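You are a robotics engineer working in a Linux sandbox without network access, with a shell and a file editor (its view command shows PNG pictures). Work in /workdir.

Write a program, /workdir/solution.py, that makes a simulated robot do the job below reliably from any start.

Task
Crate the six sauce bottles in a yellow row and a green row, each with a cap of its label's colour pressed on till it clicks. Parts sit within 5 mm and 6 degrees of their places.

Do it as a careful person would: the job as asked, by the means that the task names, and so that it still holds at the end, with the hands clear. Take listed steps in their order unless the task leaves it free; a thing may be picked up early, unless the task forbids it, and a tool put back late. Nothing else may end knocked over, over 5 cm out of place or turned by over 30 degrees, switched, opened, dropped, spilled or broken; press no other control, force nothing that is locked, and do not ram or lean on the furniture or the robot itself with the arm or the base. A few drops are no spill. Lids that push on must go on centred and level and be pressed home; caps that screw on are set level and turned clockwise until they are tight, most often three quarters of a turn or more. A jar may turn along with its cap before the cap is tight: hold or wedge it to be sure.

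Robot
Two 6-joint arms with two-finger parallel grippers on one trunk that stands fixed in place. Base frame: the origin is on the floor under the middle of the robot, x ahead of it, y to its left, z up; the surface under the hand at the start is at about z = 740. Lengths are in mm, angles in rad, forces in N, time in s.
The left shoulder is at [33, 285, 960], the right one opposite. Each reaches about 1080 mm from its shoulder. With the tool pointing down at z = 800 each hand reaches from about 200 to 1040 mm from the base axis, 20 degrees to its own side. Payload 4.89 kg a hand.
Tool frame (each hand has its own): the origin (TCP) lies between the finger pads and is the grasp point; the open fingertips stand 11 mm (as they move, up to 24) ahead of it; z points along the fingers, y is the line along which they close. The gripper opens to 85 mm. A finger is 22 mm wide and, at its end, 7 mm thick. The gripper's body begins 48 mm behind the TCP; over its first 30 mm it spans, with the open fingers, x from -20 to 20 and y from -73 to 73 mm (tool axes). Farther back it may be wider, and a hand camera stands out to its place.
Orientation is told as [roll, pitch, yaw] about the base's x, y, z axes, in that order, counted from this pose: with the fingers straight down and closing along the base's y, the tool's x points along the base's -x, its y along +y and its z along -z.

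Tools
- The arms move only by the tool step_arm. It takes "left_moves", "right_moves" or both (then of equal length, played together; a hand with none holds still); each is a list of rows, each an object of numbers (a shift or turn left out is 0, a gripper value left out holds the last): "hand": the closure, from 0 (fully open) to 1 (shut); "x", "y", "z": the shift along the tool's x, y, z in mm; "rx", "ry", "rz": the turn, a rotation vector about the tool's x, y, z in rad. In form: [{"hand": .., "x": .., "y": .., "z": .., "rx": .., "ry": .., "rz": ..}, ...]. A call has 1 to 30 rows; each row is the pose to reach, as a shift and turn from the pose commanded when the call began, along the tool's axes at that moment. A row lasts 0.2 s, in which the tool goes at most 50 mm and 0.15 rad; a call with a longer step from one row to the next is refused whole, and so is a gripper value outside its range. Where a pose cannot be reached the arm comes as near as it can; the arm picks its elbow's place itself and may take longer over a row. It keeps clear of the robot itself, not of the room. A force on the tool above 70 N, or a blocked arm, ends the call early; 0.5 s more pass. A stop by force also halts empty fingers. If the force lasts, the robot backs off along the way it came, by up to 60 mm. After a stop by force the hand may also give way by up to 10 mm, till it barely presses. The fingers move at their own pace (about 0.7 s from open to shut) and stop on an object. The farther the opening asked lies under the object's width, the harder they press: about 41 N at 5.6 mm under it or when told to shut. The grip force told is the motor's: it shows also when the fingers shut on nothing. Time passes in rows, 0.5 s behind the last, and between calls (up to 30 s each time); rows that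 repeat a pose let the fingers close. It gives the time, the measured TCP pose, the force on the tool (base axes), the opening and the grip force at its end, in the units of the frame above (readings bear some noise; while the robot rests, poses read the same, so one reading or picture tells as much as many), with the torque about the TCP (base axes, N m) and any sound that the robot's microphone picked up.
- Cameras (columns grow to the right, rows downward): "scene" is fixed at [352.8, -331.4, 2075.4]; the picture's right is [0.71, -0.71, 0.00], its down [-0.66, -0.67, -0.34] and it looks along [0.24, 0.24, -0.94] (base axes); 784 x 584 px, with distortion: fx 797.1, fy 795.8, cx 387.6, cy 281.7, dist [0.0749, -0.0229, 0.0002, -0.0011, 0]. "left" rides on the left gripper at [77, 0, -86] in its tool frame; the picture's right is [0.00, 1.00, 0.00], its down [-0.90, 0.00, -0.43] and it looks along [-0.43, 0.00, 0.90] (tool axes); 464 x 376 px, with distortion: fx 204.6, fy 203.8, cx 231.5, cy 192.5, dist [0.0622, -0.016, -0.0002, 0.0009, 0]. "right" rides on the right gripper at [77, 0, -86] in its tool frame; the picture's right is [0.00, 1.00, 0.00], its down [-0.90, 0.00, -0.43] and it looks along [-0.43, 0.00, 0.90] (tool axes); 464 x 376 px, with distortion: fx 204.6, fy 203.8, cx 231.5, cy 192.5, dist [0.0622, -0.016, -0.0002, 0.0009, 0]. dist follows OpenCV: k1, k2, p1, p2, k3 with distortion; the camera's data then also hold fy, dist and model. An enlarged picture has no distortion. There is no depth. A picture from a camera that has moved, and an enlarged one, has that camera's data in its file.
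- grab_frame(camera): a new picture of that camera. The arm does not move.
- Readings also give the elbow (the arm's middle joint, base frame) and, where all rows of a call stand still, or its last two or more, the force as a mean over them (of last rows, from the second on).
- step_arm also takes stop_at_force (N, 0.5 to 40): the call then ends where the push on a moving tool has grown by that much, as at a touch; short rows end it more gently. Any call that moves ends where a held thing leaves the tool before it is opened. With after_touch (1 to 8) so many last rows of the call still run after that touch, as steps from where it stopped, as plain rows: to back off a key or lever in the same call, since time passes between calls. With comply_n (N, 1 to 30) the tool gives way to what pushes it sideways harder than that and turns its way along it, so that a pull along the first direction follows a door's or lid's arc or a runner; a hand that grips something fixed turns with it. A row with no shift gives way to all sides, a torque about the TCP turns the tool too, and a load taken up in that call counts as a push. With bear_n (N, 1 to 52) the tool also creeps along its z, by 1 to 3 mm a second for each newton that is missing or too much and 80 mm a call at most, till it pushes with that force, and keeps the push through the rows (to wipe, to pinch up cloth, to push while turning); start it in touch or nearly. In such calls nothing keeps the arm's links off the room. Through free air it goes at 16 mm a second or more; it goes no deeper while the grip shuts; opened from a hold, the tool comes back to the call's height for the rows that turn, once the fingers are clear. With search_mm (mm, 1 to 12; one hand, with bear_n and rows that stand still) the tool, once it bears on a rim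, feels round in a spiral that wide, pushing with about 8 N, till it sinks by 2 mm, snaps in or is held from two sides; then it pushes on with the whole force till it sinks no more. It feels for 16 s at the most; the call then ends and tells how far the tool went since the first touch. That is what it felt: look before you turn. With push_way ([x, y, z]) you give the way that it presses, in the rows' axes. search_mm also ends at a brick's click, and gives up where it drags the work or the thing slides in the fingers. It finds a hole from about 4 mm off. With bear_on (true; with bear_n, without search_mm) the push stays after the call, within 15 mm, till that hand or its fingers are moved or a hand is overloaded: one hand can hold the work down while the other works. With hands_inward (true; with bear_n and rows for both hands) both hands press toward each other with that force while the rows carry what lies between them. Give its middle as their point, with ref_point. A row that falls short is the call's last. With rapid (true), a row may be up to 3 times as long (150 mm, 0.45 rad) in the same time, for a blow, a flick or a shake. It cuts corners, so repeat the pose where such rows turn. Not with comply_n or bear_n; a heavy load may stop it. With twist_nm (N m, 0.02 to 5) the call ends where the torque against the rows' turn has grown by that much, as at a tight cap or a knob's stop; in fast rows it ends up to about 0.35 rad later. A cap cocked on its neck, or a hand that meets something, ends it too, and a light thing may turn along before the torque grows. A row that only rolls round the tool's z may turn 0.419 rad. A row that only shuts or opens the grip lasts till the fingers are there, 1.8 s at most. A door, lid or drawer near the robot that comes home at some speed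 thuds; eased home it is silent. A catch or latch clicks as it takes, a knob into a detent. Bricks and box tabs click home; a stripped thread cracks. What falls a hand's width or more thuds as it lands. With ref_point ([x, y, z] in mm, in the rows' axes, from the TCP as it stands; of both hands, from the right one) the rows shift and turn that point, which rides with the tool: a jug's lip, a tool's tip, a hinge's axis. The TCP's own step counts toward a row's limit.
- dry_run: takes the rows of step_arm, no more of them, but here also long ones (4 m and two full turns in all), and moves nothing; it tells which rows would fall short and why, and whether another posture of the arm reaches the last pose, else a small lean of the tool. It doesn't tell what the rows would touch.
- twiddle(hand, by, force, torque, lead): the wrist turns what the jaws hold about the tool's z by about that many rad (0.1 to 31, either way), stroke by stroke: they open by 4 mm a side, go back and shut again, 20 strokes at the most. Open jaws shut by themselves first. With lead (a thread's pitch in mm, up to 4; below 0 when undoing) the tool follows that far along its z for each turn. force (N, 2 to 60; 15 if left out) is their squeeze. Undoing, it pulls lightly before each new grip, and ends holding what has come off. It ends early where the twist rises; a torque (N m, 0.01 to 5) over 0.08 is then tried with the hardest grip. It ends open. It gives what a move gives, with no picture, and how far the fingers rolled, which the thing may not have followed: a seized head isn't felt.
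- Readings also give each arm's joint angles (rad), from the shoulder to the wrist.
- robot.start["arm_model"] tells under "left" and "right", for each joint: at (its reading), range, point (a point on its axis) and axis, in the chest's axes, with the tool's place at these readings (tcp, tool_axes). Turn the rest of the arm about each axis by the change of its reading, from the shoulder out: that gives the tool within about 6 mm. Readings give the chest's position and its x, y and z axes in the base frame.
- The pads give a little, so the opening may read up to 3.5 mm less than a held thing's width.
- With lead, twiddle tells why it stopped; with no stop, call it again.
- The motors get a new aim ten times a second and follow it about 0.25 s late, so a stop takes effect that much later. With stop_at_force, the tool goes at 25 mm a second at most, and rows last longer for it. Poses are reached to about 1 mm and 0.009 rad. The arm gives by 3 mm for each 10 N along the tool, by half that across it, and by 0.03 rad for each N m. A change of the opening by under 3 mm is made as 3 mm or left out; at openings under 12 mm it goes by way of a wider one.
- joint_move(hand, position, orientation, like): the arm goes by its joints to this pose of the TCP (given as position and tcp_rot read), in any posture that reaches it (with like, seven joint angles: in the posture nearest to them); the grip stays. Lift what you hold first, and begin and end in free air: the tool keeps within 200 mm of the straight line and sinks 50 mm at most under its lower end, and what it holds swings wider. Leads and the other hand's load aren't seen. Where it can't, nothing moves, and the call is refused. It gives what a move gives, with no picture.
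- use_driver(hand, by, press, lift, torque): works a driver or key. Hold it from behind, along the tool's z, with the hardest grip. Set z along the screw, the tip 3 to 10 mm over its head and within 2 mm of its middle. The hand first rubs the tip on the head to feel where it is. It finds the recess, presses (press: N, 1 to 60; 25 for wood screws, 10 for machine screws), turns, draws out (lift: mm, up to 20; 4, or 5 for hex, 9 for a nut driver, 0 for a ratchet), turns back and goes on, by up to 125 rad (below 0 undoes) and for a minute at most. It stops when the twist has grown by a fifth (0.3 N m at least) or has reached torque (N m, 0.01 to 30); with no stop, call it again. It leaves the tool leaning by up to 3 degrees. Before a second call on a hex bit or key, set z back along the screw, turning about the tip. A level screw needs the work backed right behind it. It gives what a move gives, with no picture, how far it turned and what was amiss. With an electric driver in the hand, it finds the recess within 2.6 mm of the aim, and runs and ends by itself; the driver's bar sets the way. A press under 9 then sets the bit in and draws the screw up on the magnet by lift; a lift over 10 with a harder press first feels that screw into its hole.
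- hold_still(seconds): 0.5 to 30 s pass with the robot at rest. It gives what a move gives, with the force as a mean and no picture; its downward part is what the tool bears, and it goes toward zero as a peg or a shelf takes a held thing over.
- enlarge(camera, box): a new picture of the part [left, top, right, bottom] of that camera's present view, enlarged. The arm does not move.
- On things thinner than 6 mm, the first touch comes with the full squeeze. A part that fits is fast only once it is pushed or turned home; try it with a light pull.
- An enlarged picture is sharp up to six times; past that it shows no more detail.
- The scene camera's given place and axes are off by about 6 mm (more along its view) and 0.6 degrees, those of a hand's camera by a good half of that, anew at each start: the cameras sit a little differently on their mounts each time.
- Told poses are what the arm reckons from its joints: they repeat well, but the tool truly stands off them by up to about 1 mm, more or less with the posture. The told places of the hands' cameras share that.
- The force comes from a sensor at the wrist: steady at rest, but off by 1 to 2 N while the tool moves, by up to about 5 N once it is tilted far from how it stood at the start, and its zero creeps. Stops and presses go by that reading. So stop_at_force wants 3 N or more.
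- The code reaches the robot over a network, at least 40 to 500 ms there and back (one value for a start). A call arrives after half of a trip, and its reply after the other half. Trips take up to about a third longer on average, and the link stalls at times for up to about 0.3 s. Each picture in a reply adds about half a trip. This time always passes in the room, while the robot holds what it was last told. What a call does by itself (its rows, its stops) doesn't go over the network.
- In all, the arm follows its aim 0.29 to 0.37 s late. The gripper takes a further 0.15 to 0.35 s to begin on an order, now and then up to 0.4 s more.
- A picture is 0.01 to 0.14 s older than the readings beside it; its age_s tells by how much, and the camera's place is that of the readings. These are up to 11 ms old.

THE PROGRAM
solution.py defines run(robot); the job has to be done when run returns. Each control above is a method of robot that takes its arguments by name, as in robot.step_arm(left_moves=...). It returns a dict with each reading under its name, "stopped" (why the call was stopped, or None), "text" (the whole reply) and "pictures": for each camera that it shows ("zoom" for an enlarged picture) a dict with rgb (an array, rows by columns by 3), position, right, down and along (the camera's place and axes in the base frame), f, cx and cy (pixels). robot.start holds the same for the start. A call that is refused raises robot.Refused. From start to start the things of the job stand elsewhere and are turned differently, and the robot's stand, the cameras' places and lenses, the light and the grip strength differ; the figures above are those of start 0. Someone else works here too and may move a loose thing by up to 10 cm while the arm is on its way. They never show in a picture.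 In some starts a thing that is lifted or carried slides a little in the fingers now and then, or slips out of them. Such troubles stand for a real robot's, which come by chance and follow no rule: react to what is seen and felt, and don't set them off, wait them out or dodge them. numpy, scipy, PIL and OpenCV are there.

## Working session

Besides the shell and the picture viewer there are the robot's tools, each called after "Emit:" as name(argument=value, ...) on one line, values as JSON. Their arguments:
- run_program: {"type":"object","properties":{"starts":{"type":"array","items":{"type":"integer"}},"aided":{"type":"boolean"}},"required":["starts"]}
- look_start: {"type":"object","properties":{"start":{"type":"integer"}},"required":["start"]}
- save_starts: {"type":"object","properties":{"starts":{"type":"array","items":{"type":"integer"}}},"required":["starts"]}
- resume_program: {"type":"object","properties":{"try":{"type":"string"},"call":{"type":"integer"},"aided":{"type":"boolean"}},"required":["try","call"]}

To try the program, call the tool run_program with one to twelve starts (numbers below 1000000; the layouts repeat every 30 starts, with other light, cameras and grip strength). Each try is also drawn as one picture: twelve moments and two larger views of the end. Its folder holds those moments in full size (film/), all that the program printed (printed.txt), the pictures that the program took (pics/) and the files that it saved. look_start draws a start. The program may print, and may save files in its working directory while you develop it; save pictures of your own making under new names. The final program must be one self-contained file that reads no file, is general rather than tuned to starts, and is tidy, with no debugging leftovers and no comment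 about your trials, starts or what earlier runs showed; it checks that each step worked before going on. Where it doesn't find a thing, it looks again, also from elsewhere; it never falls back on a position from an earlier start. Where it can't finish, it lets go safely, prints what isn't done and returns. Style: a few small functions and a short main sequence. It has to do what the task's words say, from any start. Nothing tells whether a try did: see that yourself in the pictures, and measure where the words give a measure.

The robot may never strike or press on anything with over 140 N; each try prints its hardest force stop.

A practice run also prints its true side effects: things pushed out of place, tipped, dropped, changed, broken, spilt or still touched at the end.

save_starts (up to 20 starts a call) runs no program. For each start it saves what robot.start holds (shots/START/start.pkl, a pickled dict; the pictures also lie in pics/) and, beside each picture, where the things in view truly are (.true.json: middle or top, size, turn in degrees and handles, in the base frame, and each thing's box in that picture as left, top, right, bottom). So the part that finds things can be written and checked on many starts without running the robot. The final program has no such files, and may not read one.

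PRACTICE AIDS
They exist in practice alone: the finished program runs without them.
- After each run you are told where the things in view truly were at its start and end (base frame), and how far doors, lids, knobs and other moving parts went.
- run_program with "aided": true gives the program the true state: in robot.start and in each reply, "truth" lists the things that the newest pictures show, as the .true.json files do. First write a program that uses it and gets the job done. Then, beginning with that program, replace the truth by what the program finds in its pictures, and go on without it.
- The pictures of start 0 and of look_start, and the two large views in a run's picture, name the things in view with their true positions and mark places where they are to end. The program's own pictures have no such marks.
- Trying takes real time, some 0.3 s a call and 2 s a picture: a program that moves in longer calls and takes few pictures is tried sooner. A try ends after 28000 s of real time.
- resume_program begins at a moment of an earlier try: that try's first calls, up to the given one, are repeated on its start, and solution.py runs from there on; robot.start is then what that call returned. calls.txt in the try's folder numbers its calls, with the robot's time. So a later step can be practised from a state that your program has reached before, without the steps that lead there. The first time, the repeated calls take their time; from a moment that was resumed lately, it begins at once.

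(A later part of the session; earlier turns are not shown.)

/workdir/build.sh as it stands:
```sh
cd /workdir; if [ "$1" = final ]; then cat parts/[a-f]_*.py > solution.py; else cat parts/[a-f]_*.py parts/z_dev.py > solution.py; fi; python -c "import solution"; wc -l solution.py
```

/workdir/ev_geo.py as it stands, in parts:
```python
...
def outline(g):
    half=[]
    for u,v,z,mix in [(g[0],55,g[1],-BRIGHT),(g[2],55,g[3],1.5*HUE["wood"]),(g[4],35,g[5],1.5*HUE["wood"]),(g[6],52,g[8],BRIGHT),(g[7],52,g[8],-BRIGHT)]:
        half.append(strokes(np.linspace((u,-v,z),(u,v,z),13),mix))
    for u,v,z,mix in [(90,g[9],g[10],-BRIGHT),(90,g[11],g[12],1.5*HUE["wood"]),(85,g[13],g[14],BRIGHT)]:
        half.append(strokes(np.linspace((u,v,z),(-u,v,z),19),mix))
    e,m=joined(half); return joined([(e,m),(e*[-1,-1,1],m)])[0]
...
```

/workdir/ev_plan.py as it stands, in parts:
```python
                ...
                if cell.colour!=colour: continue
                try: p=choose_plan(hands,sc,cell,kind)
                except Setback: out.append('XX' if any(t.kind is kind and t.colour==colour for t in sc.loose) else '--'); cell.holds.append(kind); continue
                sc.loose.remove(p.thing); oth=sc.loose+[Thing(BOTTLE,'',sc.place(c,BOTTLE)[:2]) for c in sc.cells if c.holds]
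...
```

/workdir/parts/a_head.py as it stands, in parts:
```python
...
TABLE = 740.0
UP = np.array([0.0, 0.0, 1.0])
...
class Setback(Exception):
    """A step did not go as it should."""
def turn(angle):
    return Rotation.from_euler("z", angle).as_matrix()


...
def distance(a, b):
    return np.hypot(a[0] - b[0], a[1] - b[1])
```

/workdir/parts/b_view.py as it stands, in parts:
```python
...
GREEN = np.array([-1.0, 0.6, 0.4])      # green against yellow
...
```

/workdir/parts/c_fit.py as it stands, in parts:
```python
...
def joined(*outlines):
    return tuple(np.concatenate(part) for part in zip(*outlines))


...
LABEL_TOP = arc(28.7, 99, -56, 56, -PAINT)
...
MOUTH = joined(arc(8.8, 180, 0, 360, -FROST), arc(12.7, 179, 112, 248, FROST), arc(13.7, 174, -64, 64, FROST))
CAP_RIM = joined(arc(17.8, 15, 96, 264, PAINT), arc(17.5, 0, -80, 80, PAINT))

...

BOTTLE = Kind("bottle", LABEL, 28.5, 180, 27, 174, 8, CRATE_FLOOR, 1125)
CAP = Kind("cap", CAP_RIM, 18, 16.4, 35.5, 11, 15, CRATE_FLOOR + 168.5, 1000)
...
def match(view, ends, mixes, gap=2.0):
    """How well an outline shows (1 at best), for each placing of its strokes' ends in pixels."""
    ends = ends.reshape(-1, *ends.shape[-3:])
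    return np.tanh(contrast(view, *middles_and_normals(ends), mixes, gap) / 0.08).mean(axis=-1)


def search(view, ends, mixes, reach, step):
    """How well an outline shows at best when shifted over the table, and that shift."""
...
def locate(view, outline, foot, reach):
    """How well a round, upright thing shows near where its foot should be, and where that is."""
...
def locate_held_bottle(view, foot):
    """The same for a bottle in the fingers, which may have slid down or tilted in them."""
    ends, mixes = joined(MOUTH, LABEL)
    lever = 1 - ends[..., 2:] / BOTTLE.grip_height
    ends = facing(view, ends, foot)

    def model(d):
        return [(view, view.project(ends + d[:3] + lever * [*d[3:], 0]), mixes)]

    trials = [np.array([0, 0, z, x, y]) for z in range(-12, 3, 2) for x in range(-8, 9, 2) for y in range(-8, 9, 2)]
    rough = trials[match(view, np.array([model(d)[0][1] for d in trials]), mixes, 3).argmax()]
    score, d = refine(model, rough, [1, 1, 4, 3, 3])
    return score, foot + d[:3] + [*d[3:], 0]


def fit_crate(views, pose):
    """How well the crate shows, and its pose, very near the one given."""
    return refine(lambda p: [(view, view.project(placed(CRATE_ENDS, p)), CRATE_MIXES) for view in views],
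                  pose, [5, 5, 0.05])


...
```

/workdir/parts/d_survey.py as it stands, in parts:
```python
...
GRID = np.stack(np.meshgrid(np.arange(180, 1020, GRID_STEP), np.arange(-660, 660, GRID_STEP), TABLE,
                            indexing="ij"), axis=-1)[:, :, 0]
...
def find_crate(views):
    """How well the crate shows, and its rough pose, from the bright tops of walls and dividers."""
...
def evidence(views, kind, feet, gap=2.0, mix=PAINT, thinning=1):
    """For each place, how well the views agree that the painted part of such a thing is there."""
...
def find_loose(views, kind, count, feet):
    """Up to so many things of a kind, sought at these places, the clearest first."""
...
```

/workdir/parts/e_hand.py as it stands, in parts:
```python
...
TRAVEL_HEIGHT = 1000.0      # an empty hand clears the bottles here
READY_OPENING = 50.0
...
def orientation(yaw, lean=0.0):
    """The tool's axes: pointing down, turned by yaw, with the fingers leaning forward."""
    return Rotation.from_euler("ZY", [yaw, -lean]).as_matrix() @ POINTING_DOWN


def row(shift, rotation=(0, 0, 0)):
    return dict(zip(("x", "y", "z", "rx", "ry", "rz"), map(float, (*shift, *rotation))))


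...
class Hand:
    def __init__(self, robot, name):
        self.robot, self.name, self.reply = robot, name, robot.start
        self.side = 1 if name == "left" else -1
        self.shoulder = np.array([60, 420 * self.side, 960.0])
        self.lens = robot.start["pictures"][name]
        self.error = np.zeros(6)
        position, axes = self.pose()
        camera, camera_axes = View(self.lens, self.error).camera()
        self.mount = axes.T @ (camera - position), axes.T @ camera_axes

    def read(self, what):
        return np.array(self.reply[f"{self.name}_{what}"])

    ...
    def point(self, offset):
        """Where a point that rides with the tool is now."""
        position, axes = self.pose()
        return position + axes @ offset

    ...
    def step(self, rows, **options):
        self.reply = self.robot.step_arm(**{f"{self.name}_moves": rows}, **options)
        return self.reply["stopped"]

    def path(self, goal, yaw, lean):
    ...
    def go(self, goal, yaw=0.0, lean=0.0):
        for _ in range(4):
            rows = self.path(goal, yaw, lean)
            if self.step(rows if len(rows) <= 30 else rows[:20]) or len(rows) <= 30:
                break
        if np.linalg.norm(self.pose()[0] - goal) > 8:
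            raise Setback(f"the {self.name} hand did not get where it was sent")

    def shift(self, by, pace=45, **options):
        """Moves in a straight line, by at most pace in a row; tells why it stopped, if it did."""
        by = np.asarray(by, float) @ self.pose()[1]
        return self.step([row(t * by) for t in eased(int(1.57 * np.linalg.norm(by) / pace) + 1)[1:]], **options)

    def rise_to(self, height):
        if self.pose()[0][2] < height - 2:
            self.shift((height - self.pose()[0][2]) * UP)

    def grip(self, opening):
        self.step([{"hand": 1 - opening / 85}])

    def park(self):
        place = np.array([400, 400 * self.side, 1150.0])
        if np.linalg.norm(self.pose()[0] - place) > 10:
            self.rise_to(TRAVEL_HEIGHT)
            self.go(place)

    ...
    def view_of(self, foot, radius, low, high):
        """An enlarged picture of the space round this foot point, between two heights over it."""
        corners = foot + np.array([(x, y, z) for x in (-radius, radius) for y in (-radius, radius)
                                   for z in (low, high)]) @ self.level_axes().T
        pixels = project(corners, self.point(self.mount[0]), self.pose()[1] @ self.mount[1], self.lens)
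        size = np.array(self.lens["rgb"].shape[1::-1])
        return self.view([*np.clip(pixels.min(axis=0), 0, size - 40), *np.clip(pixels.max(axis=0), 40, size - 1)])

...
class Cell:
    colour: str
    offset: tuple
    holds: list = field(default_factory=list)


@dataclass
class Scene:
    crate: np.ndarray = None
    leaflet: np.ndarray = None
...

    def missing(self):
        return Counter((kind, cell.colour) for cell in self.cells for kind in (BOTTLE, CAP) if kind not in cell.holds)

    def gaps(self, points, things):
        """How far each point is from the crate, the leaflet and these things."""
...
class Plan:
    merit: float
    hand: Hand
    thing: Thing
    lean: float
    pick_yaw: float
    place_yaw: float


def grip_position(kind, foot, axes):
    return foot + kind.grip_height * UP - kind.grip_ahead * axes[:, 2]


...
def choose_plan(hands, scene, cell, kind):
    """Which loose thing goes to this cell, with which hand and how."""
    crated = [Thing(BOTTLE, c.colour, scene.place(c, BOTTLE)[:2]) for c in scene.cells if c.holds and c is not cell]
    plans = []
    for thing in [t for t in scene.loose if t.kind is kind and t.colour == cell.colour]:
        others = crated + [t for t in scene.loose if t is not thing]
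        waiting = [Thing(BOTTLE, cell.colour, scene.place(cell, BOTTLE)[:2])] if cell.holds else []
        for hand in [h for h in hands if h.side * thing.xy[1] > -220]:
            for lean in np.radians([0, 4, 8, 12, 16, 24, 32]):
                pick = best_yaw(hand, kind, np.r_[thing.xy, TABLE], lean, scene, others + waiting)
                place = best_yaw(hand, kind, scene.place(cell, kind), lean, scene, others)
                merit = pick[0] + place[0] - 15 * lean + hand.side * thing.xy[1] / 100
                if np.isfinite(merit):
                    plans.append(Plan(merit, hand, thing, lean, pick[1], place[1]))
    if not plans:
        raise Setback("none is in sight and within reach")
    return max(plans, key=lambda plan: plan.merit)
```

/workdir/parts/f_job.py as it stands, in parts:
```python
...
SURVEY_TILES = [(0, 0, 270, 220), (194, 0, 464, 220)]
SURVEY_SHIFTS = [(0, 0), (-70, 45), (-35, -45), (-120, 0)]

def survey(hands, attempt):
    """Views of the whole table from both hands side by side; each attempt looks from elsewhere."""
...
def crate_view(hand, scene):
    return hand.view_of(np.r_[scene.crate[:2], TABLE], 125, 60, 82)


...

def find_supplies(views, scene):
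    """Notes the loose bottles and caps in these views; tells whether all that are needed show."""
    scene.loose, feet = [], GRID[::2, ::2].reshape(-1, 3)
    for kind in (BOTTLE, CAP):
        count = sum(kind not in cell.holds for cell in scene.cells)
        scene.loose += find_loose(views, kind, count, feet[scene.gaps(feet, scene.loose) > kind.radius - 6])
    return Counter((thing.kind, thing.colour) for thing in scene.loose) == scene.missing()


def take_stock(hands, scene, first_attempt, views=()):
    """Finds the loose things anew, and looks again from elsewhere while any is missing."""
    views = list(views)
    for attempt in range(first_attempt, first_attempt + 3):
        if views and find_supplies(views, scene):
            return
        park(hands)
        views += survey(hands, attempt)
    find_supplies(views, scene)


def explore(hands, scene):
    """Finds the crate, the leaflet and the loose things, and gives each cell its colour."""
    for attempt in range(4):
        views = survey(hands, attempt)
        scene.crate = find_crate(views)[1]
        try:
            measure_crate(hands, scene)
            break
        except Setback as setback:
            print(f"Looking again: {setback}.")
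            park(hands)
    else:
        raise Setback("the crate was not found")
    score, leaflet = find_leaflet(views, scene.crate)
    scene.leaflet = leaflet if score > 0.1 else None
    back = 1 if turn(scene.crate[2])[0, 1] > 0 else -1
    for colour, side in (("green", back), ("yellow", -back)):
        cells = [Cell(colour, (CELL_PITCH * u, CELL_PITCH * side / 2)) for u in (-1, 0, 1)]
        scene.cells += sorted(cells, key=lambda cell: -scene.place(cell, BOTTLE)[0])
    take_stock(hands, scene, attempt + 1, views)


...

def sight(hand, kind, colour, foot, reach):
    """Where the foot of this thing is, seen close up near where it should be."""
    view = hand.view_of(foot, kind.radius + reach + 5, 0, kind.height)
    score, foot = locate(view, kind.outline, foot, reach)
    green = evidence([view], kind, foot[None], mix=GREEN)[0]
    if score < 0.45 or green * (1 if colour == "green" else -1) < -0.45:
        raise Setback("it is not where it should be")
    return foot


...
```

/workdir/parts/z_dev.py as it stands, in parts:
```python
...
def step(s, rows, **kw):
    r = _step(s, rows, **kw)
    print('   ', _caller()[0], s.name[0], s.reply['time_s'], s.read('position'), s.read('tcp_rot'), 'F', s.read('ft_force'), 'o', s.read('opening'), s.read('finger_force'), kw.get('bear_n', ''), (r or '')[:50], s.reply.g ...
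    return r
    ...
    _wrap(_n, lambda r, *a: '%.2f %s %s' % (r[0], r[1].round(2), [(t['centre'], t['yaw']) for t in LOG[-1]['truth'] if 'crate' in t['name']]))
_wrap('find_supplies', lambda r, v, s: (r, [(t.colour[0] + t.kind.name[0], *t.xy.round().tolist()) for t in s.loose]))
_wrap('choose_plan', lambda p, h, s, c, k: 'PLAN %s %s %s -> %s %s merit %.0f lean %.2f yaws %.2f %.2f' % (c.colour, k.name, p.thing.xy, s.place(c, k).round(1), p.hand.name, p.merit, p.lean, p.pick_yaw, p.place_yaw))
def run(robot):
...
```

```bash
cd /workdir && grep -v "^    [a-z]" runs/010_start20/printed.txt | cut -c1-190 | head -52; grep -n -A24 "PLAN green cap" runs/010_start20/printed.txt | sed -n '1,2p' >/dev/null; awk '/lower_cap/{f=1} f{print; n++} n>19{exit}' runs/010_start20/printed.txt | cut -c1-170
```

```text
   find_crate 0.85 [714.    24.    -1.52] [([717.0, 23.0, 781.0], -86.0)]
   calibrate 0.92 [716.69  23.15  -1.5   -2.88   2.55   2.61   0.75   0.32  -3.44] [([717.0, 23.0, 781.0], -86.0)]
   calibrate 0.90 [717.58  23.28  -1.5    0.19  -1.44   0.99  -5.19  -1.52   3.5 ] [([717.0, 23.0, 781.0], -86.0)]
   find_leaflet 0.49 [912.   -60.    -0.05] [([717.0, 23.0, 781.0], -86.0)]
   find_supplies (True, [('gb', 654.0, 316.0), ('yb', 656.0, -350.0), ('gb', 748.0, -228.0), ('gb', 650.0, -218.0), ('yb', 758.0, 206.0), ('yb', 518.0, 310.0), ('gc', 656.0, 200.0), ('gc', 8
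   choose_plan PLAN green bottle [ 748. -228.] -> [754.9 -40.2 748. ] right merit 42 lean 0.00 yaws 0.27 0.50
   locate #24 0.80 [ 748.7 -227.8  740. ] true [748.0, -228.0, 830.0] [740.0, 920.0] tilt 0 err [0.7 0.2]
   locate #25 0.84 [ 748.8 -227.7  740. ] true [748.0, -228.0, 830.0] [740.0, 920.0] tilt 0 err [0.8 0.3]
   fit_crate 0.85 [718.06  22.9   -1.5 ] [([717.0, 23.0, 781.0], -86.0)]
   locate_held_bottle #27 0.81 slip [ 0.3 -0.2  0.2] true [754.0, -41.0, 920.0] [830.0, 1010.0] tilt 0 err [1.  0.2]
   locate #28 0.82 [754.3 -39.5 748. ] true [754.0, -40.0, 838.0] [748.0, 928.0] tilt 0 err [0.3 0.5]
   choose_plan PLAN green bottle [654. 316.] -> [750.   25.6 748. ] left merit 42 lean 0.00 yaws -0.17 -0.78
   locate #29 0.77 [654.8 316.3 740. ] true [655.0, 316.0, 830.0] [740.0, 920.0] tilt 0 err [-0.2  0.3]
   locate #30 0.84 [654.7 316.7 740. ] true [655.0, 316.0, 830.0] [740.0, 920.0] tilt 0 err [-0.3  0.7]
   fit_crate 0.73 [716.29  23.34  -1.5 ] [([717.0, 23.0, 781.0], -86.0)]
   locate_held_bottle #32 0.68 slip [ 0.3 -0.5  0.2] true [750.0, 26.0, 920.0] [830.0, 1010.0] tilt 0 err [ 0.2 -0.6]
   locate #33 0.75 [751.6  26.2 748. ] true [751.0, 26.0, 838.0] [748.0, 928.0] tilt 0 err [0.6 0.2]
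   choose_plan PLAN green bottle [ 650. -218.] -> [745.2  91.5 748. ] right merit 37 lean 0.21 yaws 0.33 1.16
   locate #34 0.95 [ 651.  -216.4  740. ] true [650.0, -217.0, 830.0] [740.0, 920.0] tilt 0 err [1.  0.6]
   locate #35 0.96 [ 650.9 -216.1  740. ] true [650.0, -217.0, 830.0] [740.0, 920.0] tilt 0 err [0.9 0.9]
   fit_crate 0.54 [717.93  23.11  -1.5 ] [([717.0, 23.0, 781.0], -86.0)]
   locate_held_bottle #37 0.84 slip [0.5 0.2 0.7] true [746.0, 90.0, 920.0] [830.0, 1010.0] tilt 0 err [0.7 1.3]
   locate #38 0.74 [744.6  91.1 748. ] true [744.0, 91.0, 838.0] [748.0, 928.0] tilt 0 err [0.6 0.1]
   choose_plan PLAN green cap [ 838. -200.] -> [754.9 -40.2 916.5] right merit 40 lean 0.00 yaws 0.28 1.02
   locate #39 0.97 [ 834.5 -197.2  740. ] true [833.0, -197.0, 748.0] [740.0, 756.0] tilt 0 err [ 1.5 -0.2]
   locate #40 0.98 [ 834.  -196.7  740. ] true [833.0, -197.0, 748.0] [740.0, 756.0] tilt 0 err [1.  0.3]
   locate #41 0.81 [754.4 -39.9 748. ] true [754.0, -40.0, 838.0] [748.0, 928.0] tilt 0 err [0.4 0.1]
   locate #42 0.88 [754.6 -39.8 916.5] true [754.0, -40.0, 925.0] [916.0, 933.0] tilt 0 err [0.6 0.2]
   locate #43 0.93 [754.7 -39.8 915.3] true [754.0, -40.0, 923.0] [915.0, 932.0] tilt 0 err [0.7 0.2]
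   choose_plan PLAN green cap [ 848. -122.] -> [750.   25.6 916.5] right merit 39 lean 0.00 yaws 0.10 1.10
   locate #44 0.98 [ 847.8 -121.3  740. ] true [847.0, -121.0, 748.0] [740.0, 756.0] tilt 0 err [ 0.8 -0.3]
   locate #45 0.99 [ 848.  -120.9  740. ] true [847.0, -121.0, 748.0] [740.0, 756.0] tilt 0 err [1.  0.1]
   locate #46 0.75 [751.3  26.6 748. ] true [751.0, 26.0, 838.0] [748.0, 928.0] tilt 0 err [0.3 0.6]
   locate #47 0.89 [751.1  26.1 916.5] true [751.0, 26.0, 925.0] [916.0, 933.0] tilt 0 err [0.1 0.1]
   locate #48 0.93 [751.2  26.8 915.3] true [751.0, 26.0, 923.0] [915.0, 932.0] tilt 0 err [0.2 0.8]
   choose_plan PLAN green cap [656. 200.] -> [745.2  91.5 916.5] left merit 39 lean 0.07 yaws -0.88 -0.71
   locate #49 0.95 [656.8 200.9 740. ] true [657.0, 201.0, 748.0] [740.0, 756.0] tilt 0 err [-0.2 -0.1]
   locate #50 0.97 [657.2 200.9 740. ] true [657.0, 201.0, 748.0] [740.0, 756.0] tilt 0 err [ 0.2 -0.1]
   locate #51 0.73 [745.   90.5 748. ] true [744.0, 91.0, 838.0] [748.0, 928.0] tilt 0 err [ 1.  -0.5]
   locate #52 0.96 [744.9  90.7 916.5] true [744.0, 91.0, 925.0] [916.0, 933.0] tilt 0 err [ 0.9 -0.3]
   locate #53 0.94 [745.   90.7 915.3] true [744.0, 91.0, 923.0] [915.0, 932.0] tilt 0 err [ 1.  -0.3]
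   choose_plan PLAN yellow bottle [ 656. -350.] -> [689.1 -45.  748. ] right merit 44 lean 0.00 yaws 0.12 0.54
   locate #54 0.83 [ 657.1 -351.3  740. ] true [656.0, -352.0, 830.0] [740.0, 920.0] tilt 0 err [1.1 0.7]
   locate #55 0.86 [ 657.1 -351.1  740. ] true [656.0, -352.0, 830.0] [740.0, 920.0] tilt 0 err [1.1 0.9]
   fit_crate 0.56 [717.88  23.09  -1.5 ] [([717.0, 23.0, 781.0], -86.0)]
   locate_held_bottle #57 0.82 slip [ 0.4 -0.4  0.1] true [689.0, -45.0, 920.0] [830.0, 1010.0] tilt 0 err [0.7 0.1]
   locate #58 0.79 [688.6 -44.6 748. ] true [688.0, -45.0, 838.0] [748.0, 928.0] tilt 0 err [0.6 0.4]
   choose_plan PLAN yellow bottle [518. 310.] -> [684.2  20.8 748. ] left merit 36 lean 0.14 yaws -0.24 -0.83
   locate #59 0.89 [520.2 310.7 740. ] true [520.0, 311.0, 830.0] [740.0, 920.0] tilt 0 err [ 0.2 -0.3]
   locate #60 0.91 [520.3 310.8 740. ] true [520.0, 311.0, 830.0] [740.0, 920.0] tilt 0 err [ 0.3 -0.2]
   fit_crate 0.53 [716.69  23.51  -1.5 ] [([717.0, 23.0, 781.0], -86.0)]
   locate_held_bottle #62 0.57 slip [-0.2 -0.7  0.2] true [683.0, 22.0, 919.0] [829.0, 1010.0] tilt 1 err [ 0.2 -1.6]
    lower_cap r 170.2 [ 754.5  -39.5 1008.7] [-0.002  0.002  1.019] F [-0.6  0.3 -0.3] o 35.1 38.1   
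   locate #41 0.81 [754.4 -39.9 748. ] true [754.0, -40.0, 838.0] [748.0, 928.0] tilt 0 err [0.4 0.1]
    lower_cap r 171.7 [754.5 -39.4 965.5] [-0.002  0.002  1.019] F [-0.6  0.2  0. ] o 35.1 38.1   
    lower_cap r 174.5 [755.  -39.4 943. ] [-0.002  0.002  1.019] F [-0.8  0.   1. ] o 35.1 38.1  stopped in row 10 (right hand): the force on the t 
    let_go r 175.9 [755.  -39.5 943. ] [-0.002  0.002  1.017] F [-0.8  0.4 -0.1] o 50.0 0.0   
    let_go r 177.2 [755.  -39.6 992.3] [-0.002  0.002  1.017] F [-0.9  0.2 -0.4] o 50.0 0.1   
   locate #42 0.88 [754.6 -39.8 916.5] true [754.0, -40.0, 925.0] [916.0, 933.0] tilt 0 err [0.6 0.2]
    press_cap r 179.4 [755.1 -39.6 992.4] [-0.002  0.002  1.017] F [-0.8  0.2 -0.4] o 0.0 31.1   
    press_cap r 180.4 [754.3 -40.1 965.6] [0.    0.002 1.017] F [-0.7  0.3  0.1] o 0.0 31.1   
    press_cap r 183.1 [754.7 -39.7 956.5] [-0.002  0.002  1.017] F [-1.3  0.3  1.1] o 0.0 29.4  stopped in row 10 (right hand): the force on the t 
    press_cap r 185.4 [754.8 -39.7 955.1] [-0.009 -0.004  1.018] F [-4.4 -1.4 30. ] o 0.0 28.5 30  snap
    press_cap r 187.6 [755.1 -39.7 954.9] [-0.014 -0.005  1.017] F [-6.6 -2.1 49.7] o 0.0 29.3 50  
    press_cap r 188.6 [754.6 -39.7 955. ] [-0.011 -0.005  1.018] F [-2.2 -1.4 31.9] o 0.0 29.0   
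    press_cap r 190.3 [754.9 -40.1 955.5] [-0.002 -0.002  1.018] F [-1.7  0.8  3.3] o 0.0 28.8  stopped in row 5 (right hand): the force on the to 
    press_cap r 191.5 [ 754.8  -40.2 1008.8] [-0.002 -0.002  1.018] F [-0.7  0.4 -0.7] o 0.0 30.7   
   locate #43 0.93 [754.7 -39.8 915.3] true [754.0, -40.0, 923.0] [915.0, 932.0] tilt 0 err [0.7 0.2]
   choose_plan PLAN green cap [ 848. -122.] -> [750.   25.6 916.5] right merit 39 lean 0.00 yaws 0.10 1.10
    pick r 195.0 [ 848.3 -121.7 1000. ] [0.    0.003 0.103] F [-1.  -0.4  0. ] o 0.0 30.8   
    pick r 196.6 [ 848.3 -121.7 1000.1] [0.    0.003 0.103] F [-1.   0.  -0.2] o 50.4 0.1   
   locate #44 0.98 [ 847.8 -121.3  740. ] true [847.0, -121.0, 748.0] [740.0, 756.0] tilt 0 err [ 0.8 -0.3]
```

View /workdir/runs/010_start20/film.png

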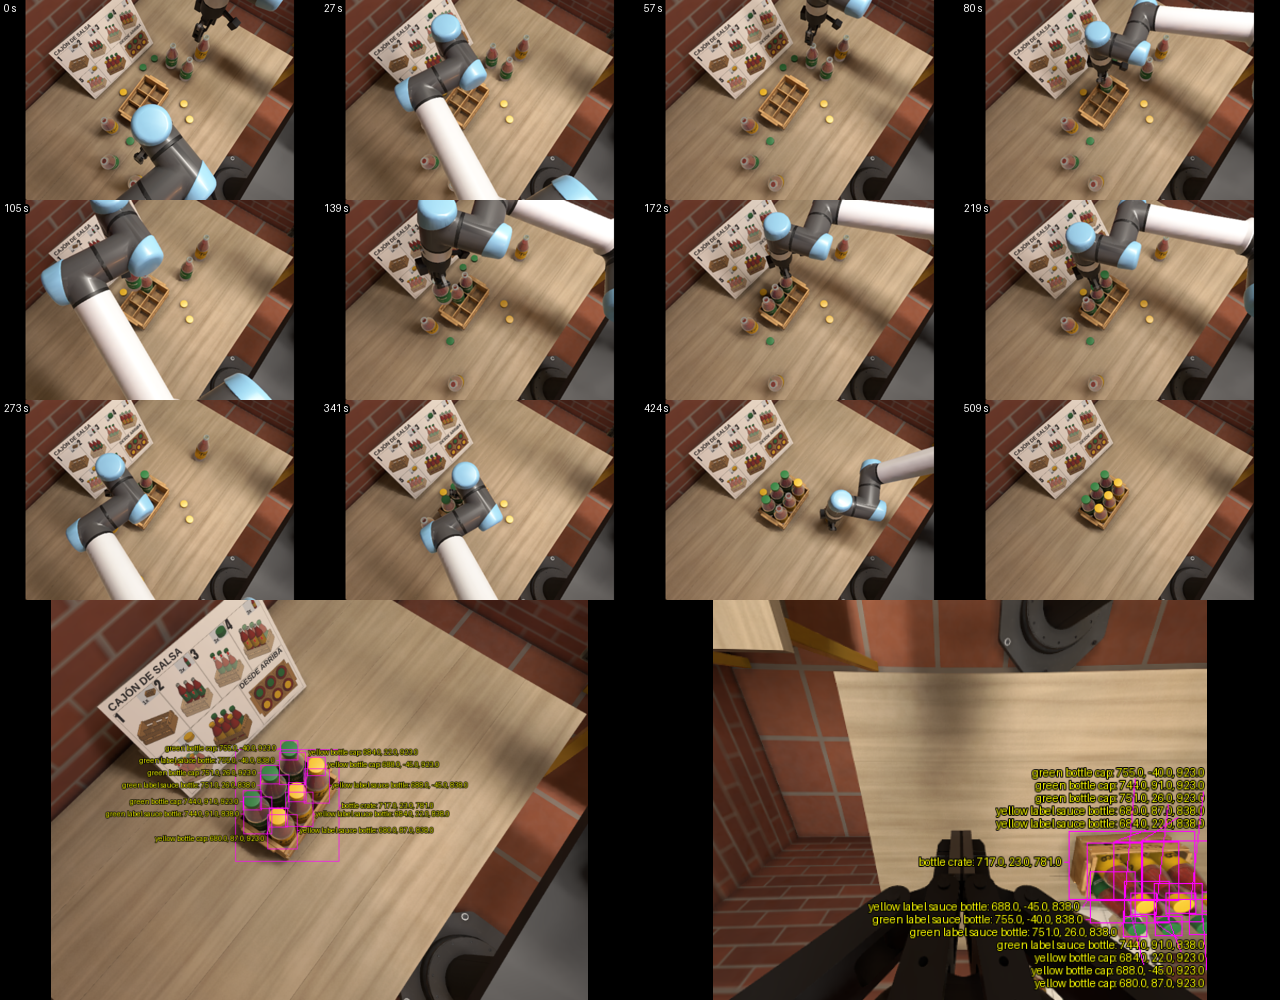

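```bash
cd /workdir && python - <<'E'
s=open('parts/f_job.py').read()
a=s.index('def find_supplies'); b=s.index('def explore')
s=s[:a]+'''def find_supplies(views, scene):
    """The loose bottles and caps that these views show."""
    found, feet = [], GRID[::2, ::2].reshape(-1, 3)
    for kind in (BOTTLE, CAP):
        count = sum(kind not in cell.holds for cell in scene.cells)
        found += find_loose(views, kind, count, feet[scene.gaps(feet, found) > kind.radius - 6])
    return found


def follow_crate(views, scene):
    """Updates the crate's pose if these views show it better elsewhere."""
    rough = find_crate(views)[1]
    rough[2] += np.pi * np.round((scene.crate[2] - rough[2]) / np.pi)
    (here, _), (there, pose) = fit_crate(views, scene.crate), fit_crate(views, rough)
    if there > here + 0.05:
        scene.crate = pose


def take_stock(hands, scene, attempt, views=()):
    """Finds the loose things anew, and looks again from elsewhere while any is missing."""
    views = list(views)
    for extra in range(3):
        if extra or not views:
            park(hands)
            views += survey(hands, attempt + extra)
            follow_crate(views, scene)
        found = find_supplies(views, scene)
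        if not scene.wanted(found):
            break
    for thing in scene.loose:       # one that was seen before may only be hidden now
        if scene.wanted(found)[thing.kind, thing.colour] and all(distance(thing.xy, t.xy) > 30 for t in found):
            found.append(thing)
    scene.loose = found


'''+s[b:]
s=s.replace('take_stock(hands, scene, attempt + 1, views)','take_stock(hands, scene, attempt, views)').replace('[(0, 0), (-70, 45), (-35, -45), (-120, 0)]','[(0, 0), (70, 40), (-70, -45), (35, -40)]')
a=s.index('def sight(')
s=s[:a]+'''def sight(hand, outline, foot, reach, complaint):
    """Where the foot of a thing is, seen close up; if it does not show, seen from higher up."""
    radius, heights = np.linalg.norm(outline[0][..., :2], axis=-1).max(), outline[0][..., 2]
    for margin in (5, 25):
        view = hand.view_of(foot, radius + reach + margin, heights.min(), heights.max())
        score, seen = locate(view, outline, foot, reach)
        if score > 0.45:
            return seen, view
        hand.shift(20 * UP)
    raise Setback(complaint)


def check_grip(hand, kind):
    if abs(hand.read("opening") - kind.grip_width) > 4:
        raise Setback("it is not in the fingers")


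def pick(plan):
    """Grips the thing on the table, once two looks agree on where it stands."""
    hand, thing, kind = plan.hand, plan.thing, plan.thing.kind
    axes = orientation(plan.pick_yaw, plan.lean)
    foot = np.r_[thing.xy, TABLE]
    hand.go(np.r_[grip_position(kind, foot, axes)[:2], TRAVEL_HEIGHT], plan.pick_yaw, plan.lean)
    hand.grip(READY_OPENING)
    first, _ = sight(hand, kind.outline, foot, 10, "it is not where it was")
    hand.shift(grip_position(kind, first, axes) + 45 * UP - hand.pose()[0])
    foot, view = sight(hand, kind.outline, first, 8, "it has moved")
    if distance(first, foot) > 3:
        raise Setback("it has moved")
    if evidence([view], kind, foot[None], mix=GREEN)[0] * (1 if thing.colour == "green" else -1) < -0.45:
        raise Setback("it has the other colour")
    if hand.shift(grip_position(kind, foot, axes) - hand.pose()[0], pace=15, stop_at_force=8):
        raise Setback("the fingers met something")
    hand.grip(0)
    check_grip(hand, kind)
    position, axes = hand.pose()
    thing.xy, plan.held = foot[:2], (foot - position) @ axes * [1, 0, 1]


def carry(plan, place, yaw):
    """Lifts the held thing clear of all others and brings it over this place."""
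    hand, kind = plan.hand, plan.thing.kind
    hand.shift(30 * UP)
    check_grip(hand, kind)
    hand.rise_to(kind.carry)
    check_grip(hand, kind)
    hand.go(np.r_[(place - orientation(yaw, plan.lean) @ plan.held)[:2], kind.carry], yaw, plan.lean)
    check_grip(hand, kind)


def let_go(plan):
    plan.hand.grip(READY_OPENING)
    plan.held = None
    plan.hand.shift(50 * UP)


def set_down(plan, foot):
    plan.hand.shift(foot + 28 * UP - plan.hand.point(plan.held))
    plan.hand.shift(-36 * UP, pace=5, stop_at_force=5)
    let_go(plan)


def free_hand(plan):
    """After a setback: what the hand still holds goes back to where it was taken."""
    if plan.held is not None and plan.hand.read("opening") > 10:
        foot = np.r_[plan.thing.xy, TABLE]
        carry(plan, foot, plan.pick_yaw)
        set_down(plan, foot)
    plan.hand.grip(READY_OPENING)
    plan.hand.rise_to(TRAVEL_HEIGHT)


def lower_bottle(hand, held, place):
    """Lowers the held bottle into a cell till it stands; tells whether it got to the floor."""
    hand.shift(place + 92 * UP - hand.point(held))
    check_grip(hand, BOTTLE)
    foot = hand.point(held)
    score, seen = locate_held_bottle(hand.view_of(foot, 32, 0, 190), foot)
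    slip = seen - foot if score > 0.3 else np.zeros(3)
    hand.shift((place - foot - slip) * [1, 1, 0])
    touched = hand.shift(-104 * UP, stop_at_force=7)
    check_grip(hand, BOTTLE)
    return bool(touched) and hand.point(held)[2] + slip[2] < place[2] + 20


def crate_bottle(plan, scene, cell):
    hand = plan.hand
    score, pose = fit_crate([crate_view(hand, scene)], scene.crate)
    if score < 0.25 or distance(pose, scene.crate) > 4:
        raise Setback("the crate has moved")
    scene.crate, place = pose, scene.place(cell, BOTTLE)
    place = scene.place(cell, BOTTLE)
    for u, v in [(0, 0), (0, 0), (2, 2), (-2, -2), (2, -2), (-2, 2)]:
        if lower_bottle(hand, plan.held, place + turn(scene.crate[2]) @ [u, v, 0]):
            break
        hand.shift(15 * UP)
    else:
        raise Setback("it does not go into the cell")
    let_go(plan)
    cell.holds.append(BOTTLE)
    sight(hand, NECK, place, 4, "it does not show in the cell")


def lower_cap(hand, held, bottle):
    """Sets the held cap on the bottle's neck; tells whether it went over the mouth."""
    seat = (CAP.seat - BOTTLE.seat) * UP
    hand.shift(bottle + seat + 65 * UP - hand.point(held))
    bottle, _ = sight(hand, NECK, bottle, 4, "no open bottle shows in the cell")
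    hand.shift(bottle + seat + 24 * UP - hand.point(held))
    touched = hand.shift(-32 * UP, pace=4, stop_at_force=5)
    check_grip(hand, CAP)
    return bool(touched) and hand.point(held)[2] < CAP.seat + 8


def press_cap(hand, cap, lean):
    """Presses on the middle of a cap with the shut fingertips; tells whether it sank home."""
    tip = np.array([11.0 if lean else 0.0, 0, 24])
    down = [float(part) for part in -UP @ hand.pose()[1]]
    hand.grip(0)
    hand.shift(cap + (CAP.height + 8) * UP - hand.point(tip))
    hand.shift(-14 * UP, pace=2, stop_at_force=5)
    touch = hand.point(tip)[2]
    for force in (30, 50):
        hand.step([row([0, 0, 0])] * 7, bear_n=force, push_way=down)
        sunk = touch - hand.point(tip)[2] > 1.0
        if sunk and hand.clicked:
            break
    hand.shift(65 * UP)
    return sunk or hand.clicked


def cap_bottle(plan, scene, cell):
    hand = plan.hand
    hand.clicked = False
    for _ in range(3):
        if lower_cap(hand, plan.held, scene.place(cell, BOTTLE)):
            break
        hand.shift(15 * UP)
    else:
        raise Setback("it does not go over the mouth")
    cap = np.r_[hand.point(plan.held)[:2], CAP.seat]
    let_go(plan)
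    for _ in range(3):
        cap, _ = sight(hand, CAP.outline, cap, 5, "it is not on the bottle")
        if cell.pressed:
            break
        cell.pressed = press_cap(hand, cap, plan.lean)
    cell.holds.append(CAP)


def fill(hands, scene, cell, kind):
    """Brings a bottle or a cap of the right colour to this cell, and tries again after setbacks."""
    for attempt in range(1, 5):
        plan = choose_plan(hands, scene, cell, kind)
        if plan is None:
            return
        hands[plan.hand is hands[0]].park()
        try:
            pick(plan)
            carry(plan, scene.place(cell, kind), plan.place_yaw)
            (crate_bottle if kind is BOTTLE else cap_bottle)(plan, scene, cell)
            scene.loose.remove(plan.thing)
            plan.hand.rise_to(TRAVEL_HEIGHT)
        except Setback as setback:
            print(f"Setback with a {cell.colour} {kind.name}: {setback}.")
            free_hand(plan)
            take_stock(hands, scene, attempt)
        if kind in cell.holds:
            return


def fill_crate(hands, scene):
    for colour in ("green", "yellow"):
        for kind in (BOTTLE, CAP):
            for cell in scene.cells:
                if cell.colour == colour and cell.needs() is kind:
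                    fill(hands, scene, cell, kind)


def run(robot):
    hands, scene = [Hand(robot, "left"), Hand(robot, "right")], Scene()
    try:
        explore(hands, scene)
        fill_crate(hands, scene)
        if scene.wanted([]):
            take_stock(hands, scene, attempt=1)
            fill_crate(hands, scene)
        park(hands)
    except (Setback, robot.Refused) as trouble:
        print(f"Not finished: {trouble}.")
    for cell in scene.cells:
        if not cell.pressed:
            lack = f"has no {cell.needs().name}" if cell.needs() else "has a cap that did not click"
            print(f"Not done: a cell of the {cell.colour} row {lack}.")
'''
s=s.replace("    scene.crate, place = pose, scene.place(cell, BOTTLE)\n","    scene.crate = pose\n")
open('parts/f_job.py','w').write(s)
s=open('parts/e_hand.py').read()
s=s.replace('''    holds: list = field(default_factory=list)
''','''    holds: list = field(default_factory=list)
    pressed: bool = False

    def needs(self):
        return (BOTTLE, CAP, None)[len(self.holds)]
''')
s=s.replace('''    def missing(self):
        return Counter((kind, cell.colour) for cell in self.cells for kind in (BOTTLE, CAP) if kind not in cell.holds)
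''','''    def wanted(self, things):
        """How many of each kind and colour the cells still need beyond these things."""
        needed = Counter((kind, cell.colour) for cell in self.cells for kind in (BOTTLE, CAP) if kind not in cell.holds)
        return needed - Counter((thing.kind, thing.colour) for thing in things)
''')
s=s.replace('''    place_yaw: float
''','''    place_yaw: float
    held: np.ndarray = None     # while the thing is gripped: its foot, in the tool's frame
''')
s=s.replace('''    if not plans:
        raise Setback("none is in sight and within reach")
    return max(plans, key=lambda plan: plan.merit)''','''    return max(plans, key=lambda plan: plan.merit, default=None)''')
s=s.replace('''        return self.reply["stopped"]
''','''        self.clicked |= "snap" in str(self.reply.get("heard"))
        return self.reply["stopped"]
''').replace('''        self.error = np.zeros(6)
''','''        self.error, self.clicked = np.zeros(6), False
''')
open('parts/e_hand.py','w').write(s)
s=open('parts/c_fit.py').read()
s=s.replace('CAP_RIM = joined','NECK = joined(MOUTH, LABEL_TOP)\nCAP_RIM = joined').replace('CRATE_FLOOR, 1125)','CRATE_FLOOR, 1138)').replace('range(-12, 3, 2)','range(-18, 3, 2)')
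open('parts/c_fit.py','w').write(s)
s=open('parts/z_dev.py').read()
s=s.replace("(r, [(t.colour[0] + t.kind.name[0], *t.xy.round().tolist()) for t in s.loose])","(s.wanted(r) and 'INCOMPLETE', [(t.colour[0] + t.kind.name[0], *t.xy.round().tolist()) for t in r])").replace("lambda p, h, s, c, k: 'PLAN","lambda p, h, s, c, k: 'NOPLAN' if p is None else 'PLAN")
open('parts/z_dev.py','w').write(s)
E
sed -i 's/except Setback: out/except KeyError: out/; s/try: p=choose_plan(hands,sc,cell,kind)/try: p=choose_plan(hands,sc,cell,kind) or {}[0]/' ev_plan.py; python ev_plan.py | grep -c XX; sh build.sh
cat > rep.py <<'E'
import sys,re,glob,numpy as np
for d in sorted(sum([glob.glob(f'/workdir/runs/{a}*') for a in sys.argv[1:]],[])):
    T=open(d+'/printed.txt').read(); S={}
    for m in re.finditer(r'(locate_held_bottle|locate) #(\d+) (\S+) (?:slip )?\[(.*?)\]( true.*tilt (\d+) err \[(.*?)\])?',T):
        p=np.array(m[4].split(),float); k='held' if 'held' in m[1] else 'table' if p[2]==740 else 'neck' if p[2]==748 else 'cap'
        e=np.hypot(*map(float,m[7].split())) if m[7] else -1; S.setdefault(k,[]).append((float(m[3]),e,p[2],np.hypot(*p[:2])))
    o=d.split('/')[-1]+' '+' '.join('%s %.2f/%.1f'%(k,min(x[0] for x in v),max(x[1] for x in v)) for k,v in S.items())
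    if 'held' in S: o+=' slide %.0f tilt %.1f n%d'%(min(x[2] for x in S['held']),max(x[3] for x in S['held']),len(S['held']))
    for n in('fit_crate','calibrate','find_leaflet'): o+=' %s %s'%(n[-4:],min(re.findall(n+r' (\S+)',T),default='-'))
    o+=' merit %s'%min(map(int,re.findall(r'merit (\S+)',T)),default=0)
    o+=' snaps '+','.join(m[0][:1]+m[1] for m in re.findall(r'    (\w+) [lr] .* o \S+ \S+ (\d*) .*snap',T))+' p50:%d'%len(re.findall(r' o \S+ \S+ 50 ',T))
    print(o)
    for l in T.split('\n'):
        if re.match('Setback|Not |Looking|Trace|\w+Error',l) or 'INCOMPLETE' in l or 'NOPLAN' in l or re.search('thud|crack|70 N|block',l): print('     ',l[:150])
E
```

```text
0
913 solution.py
```

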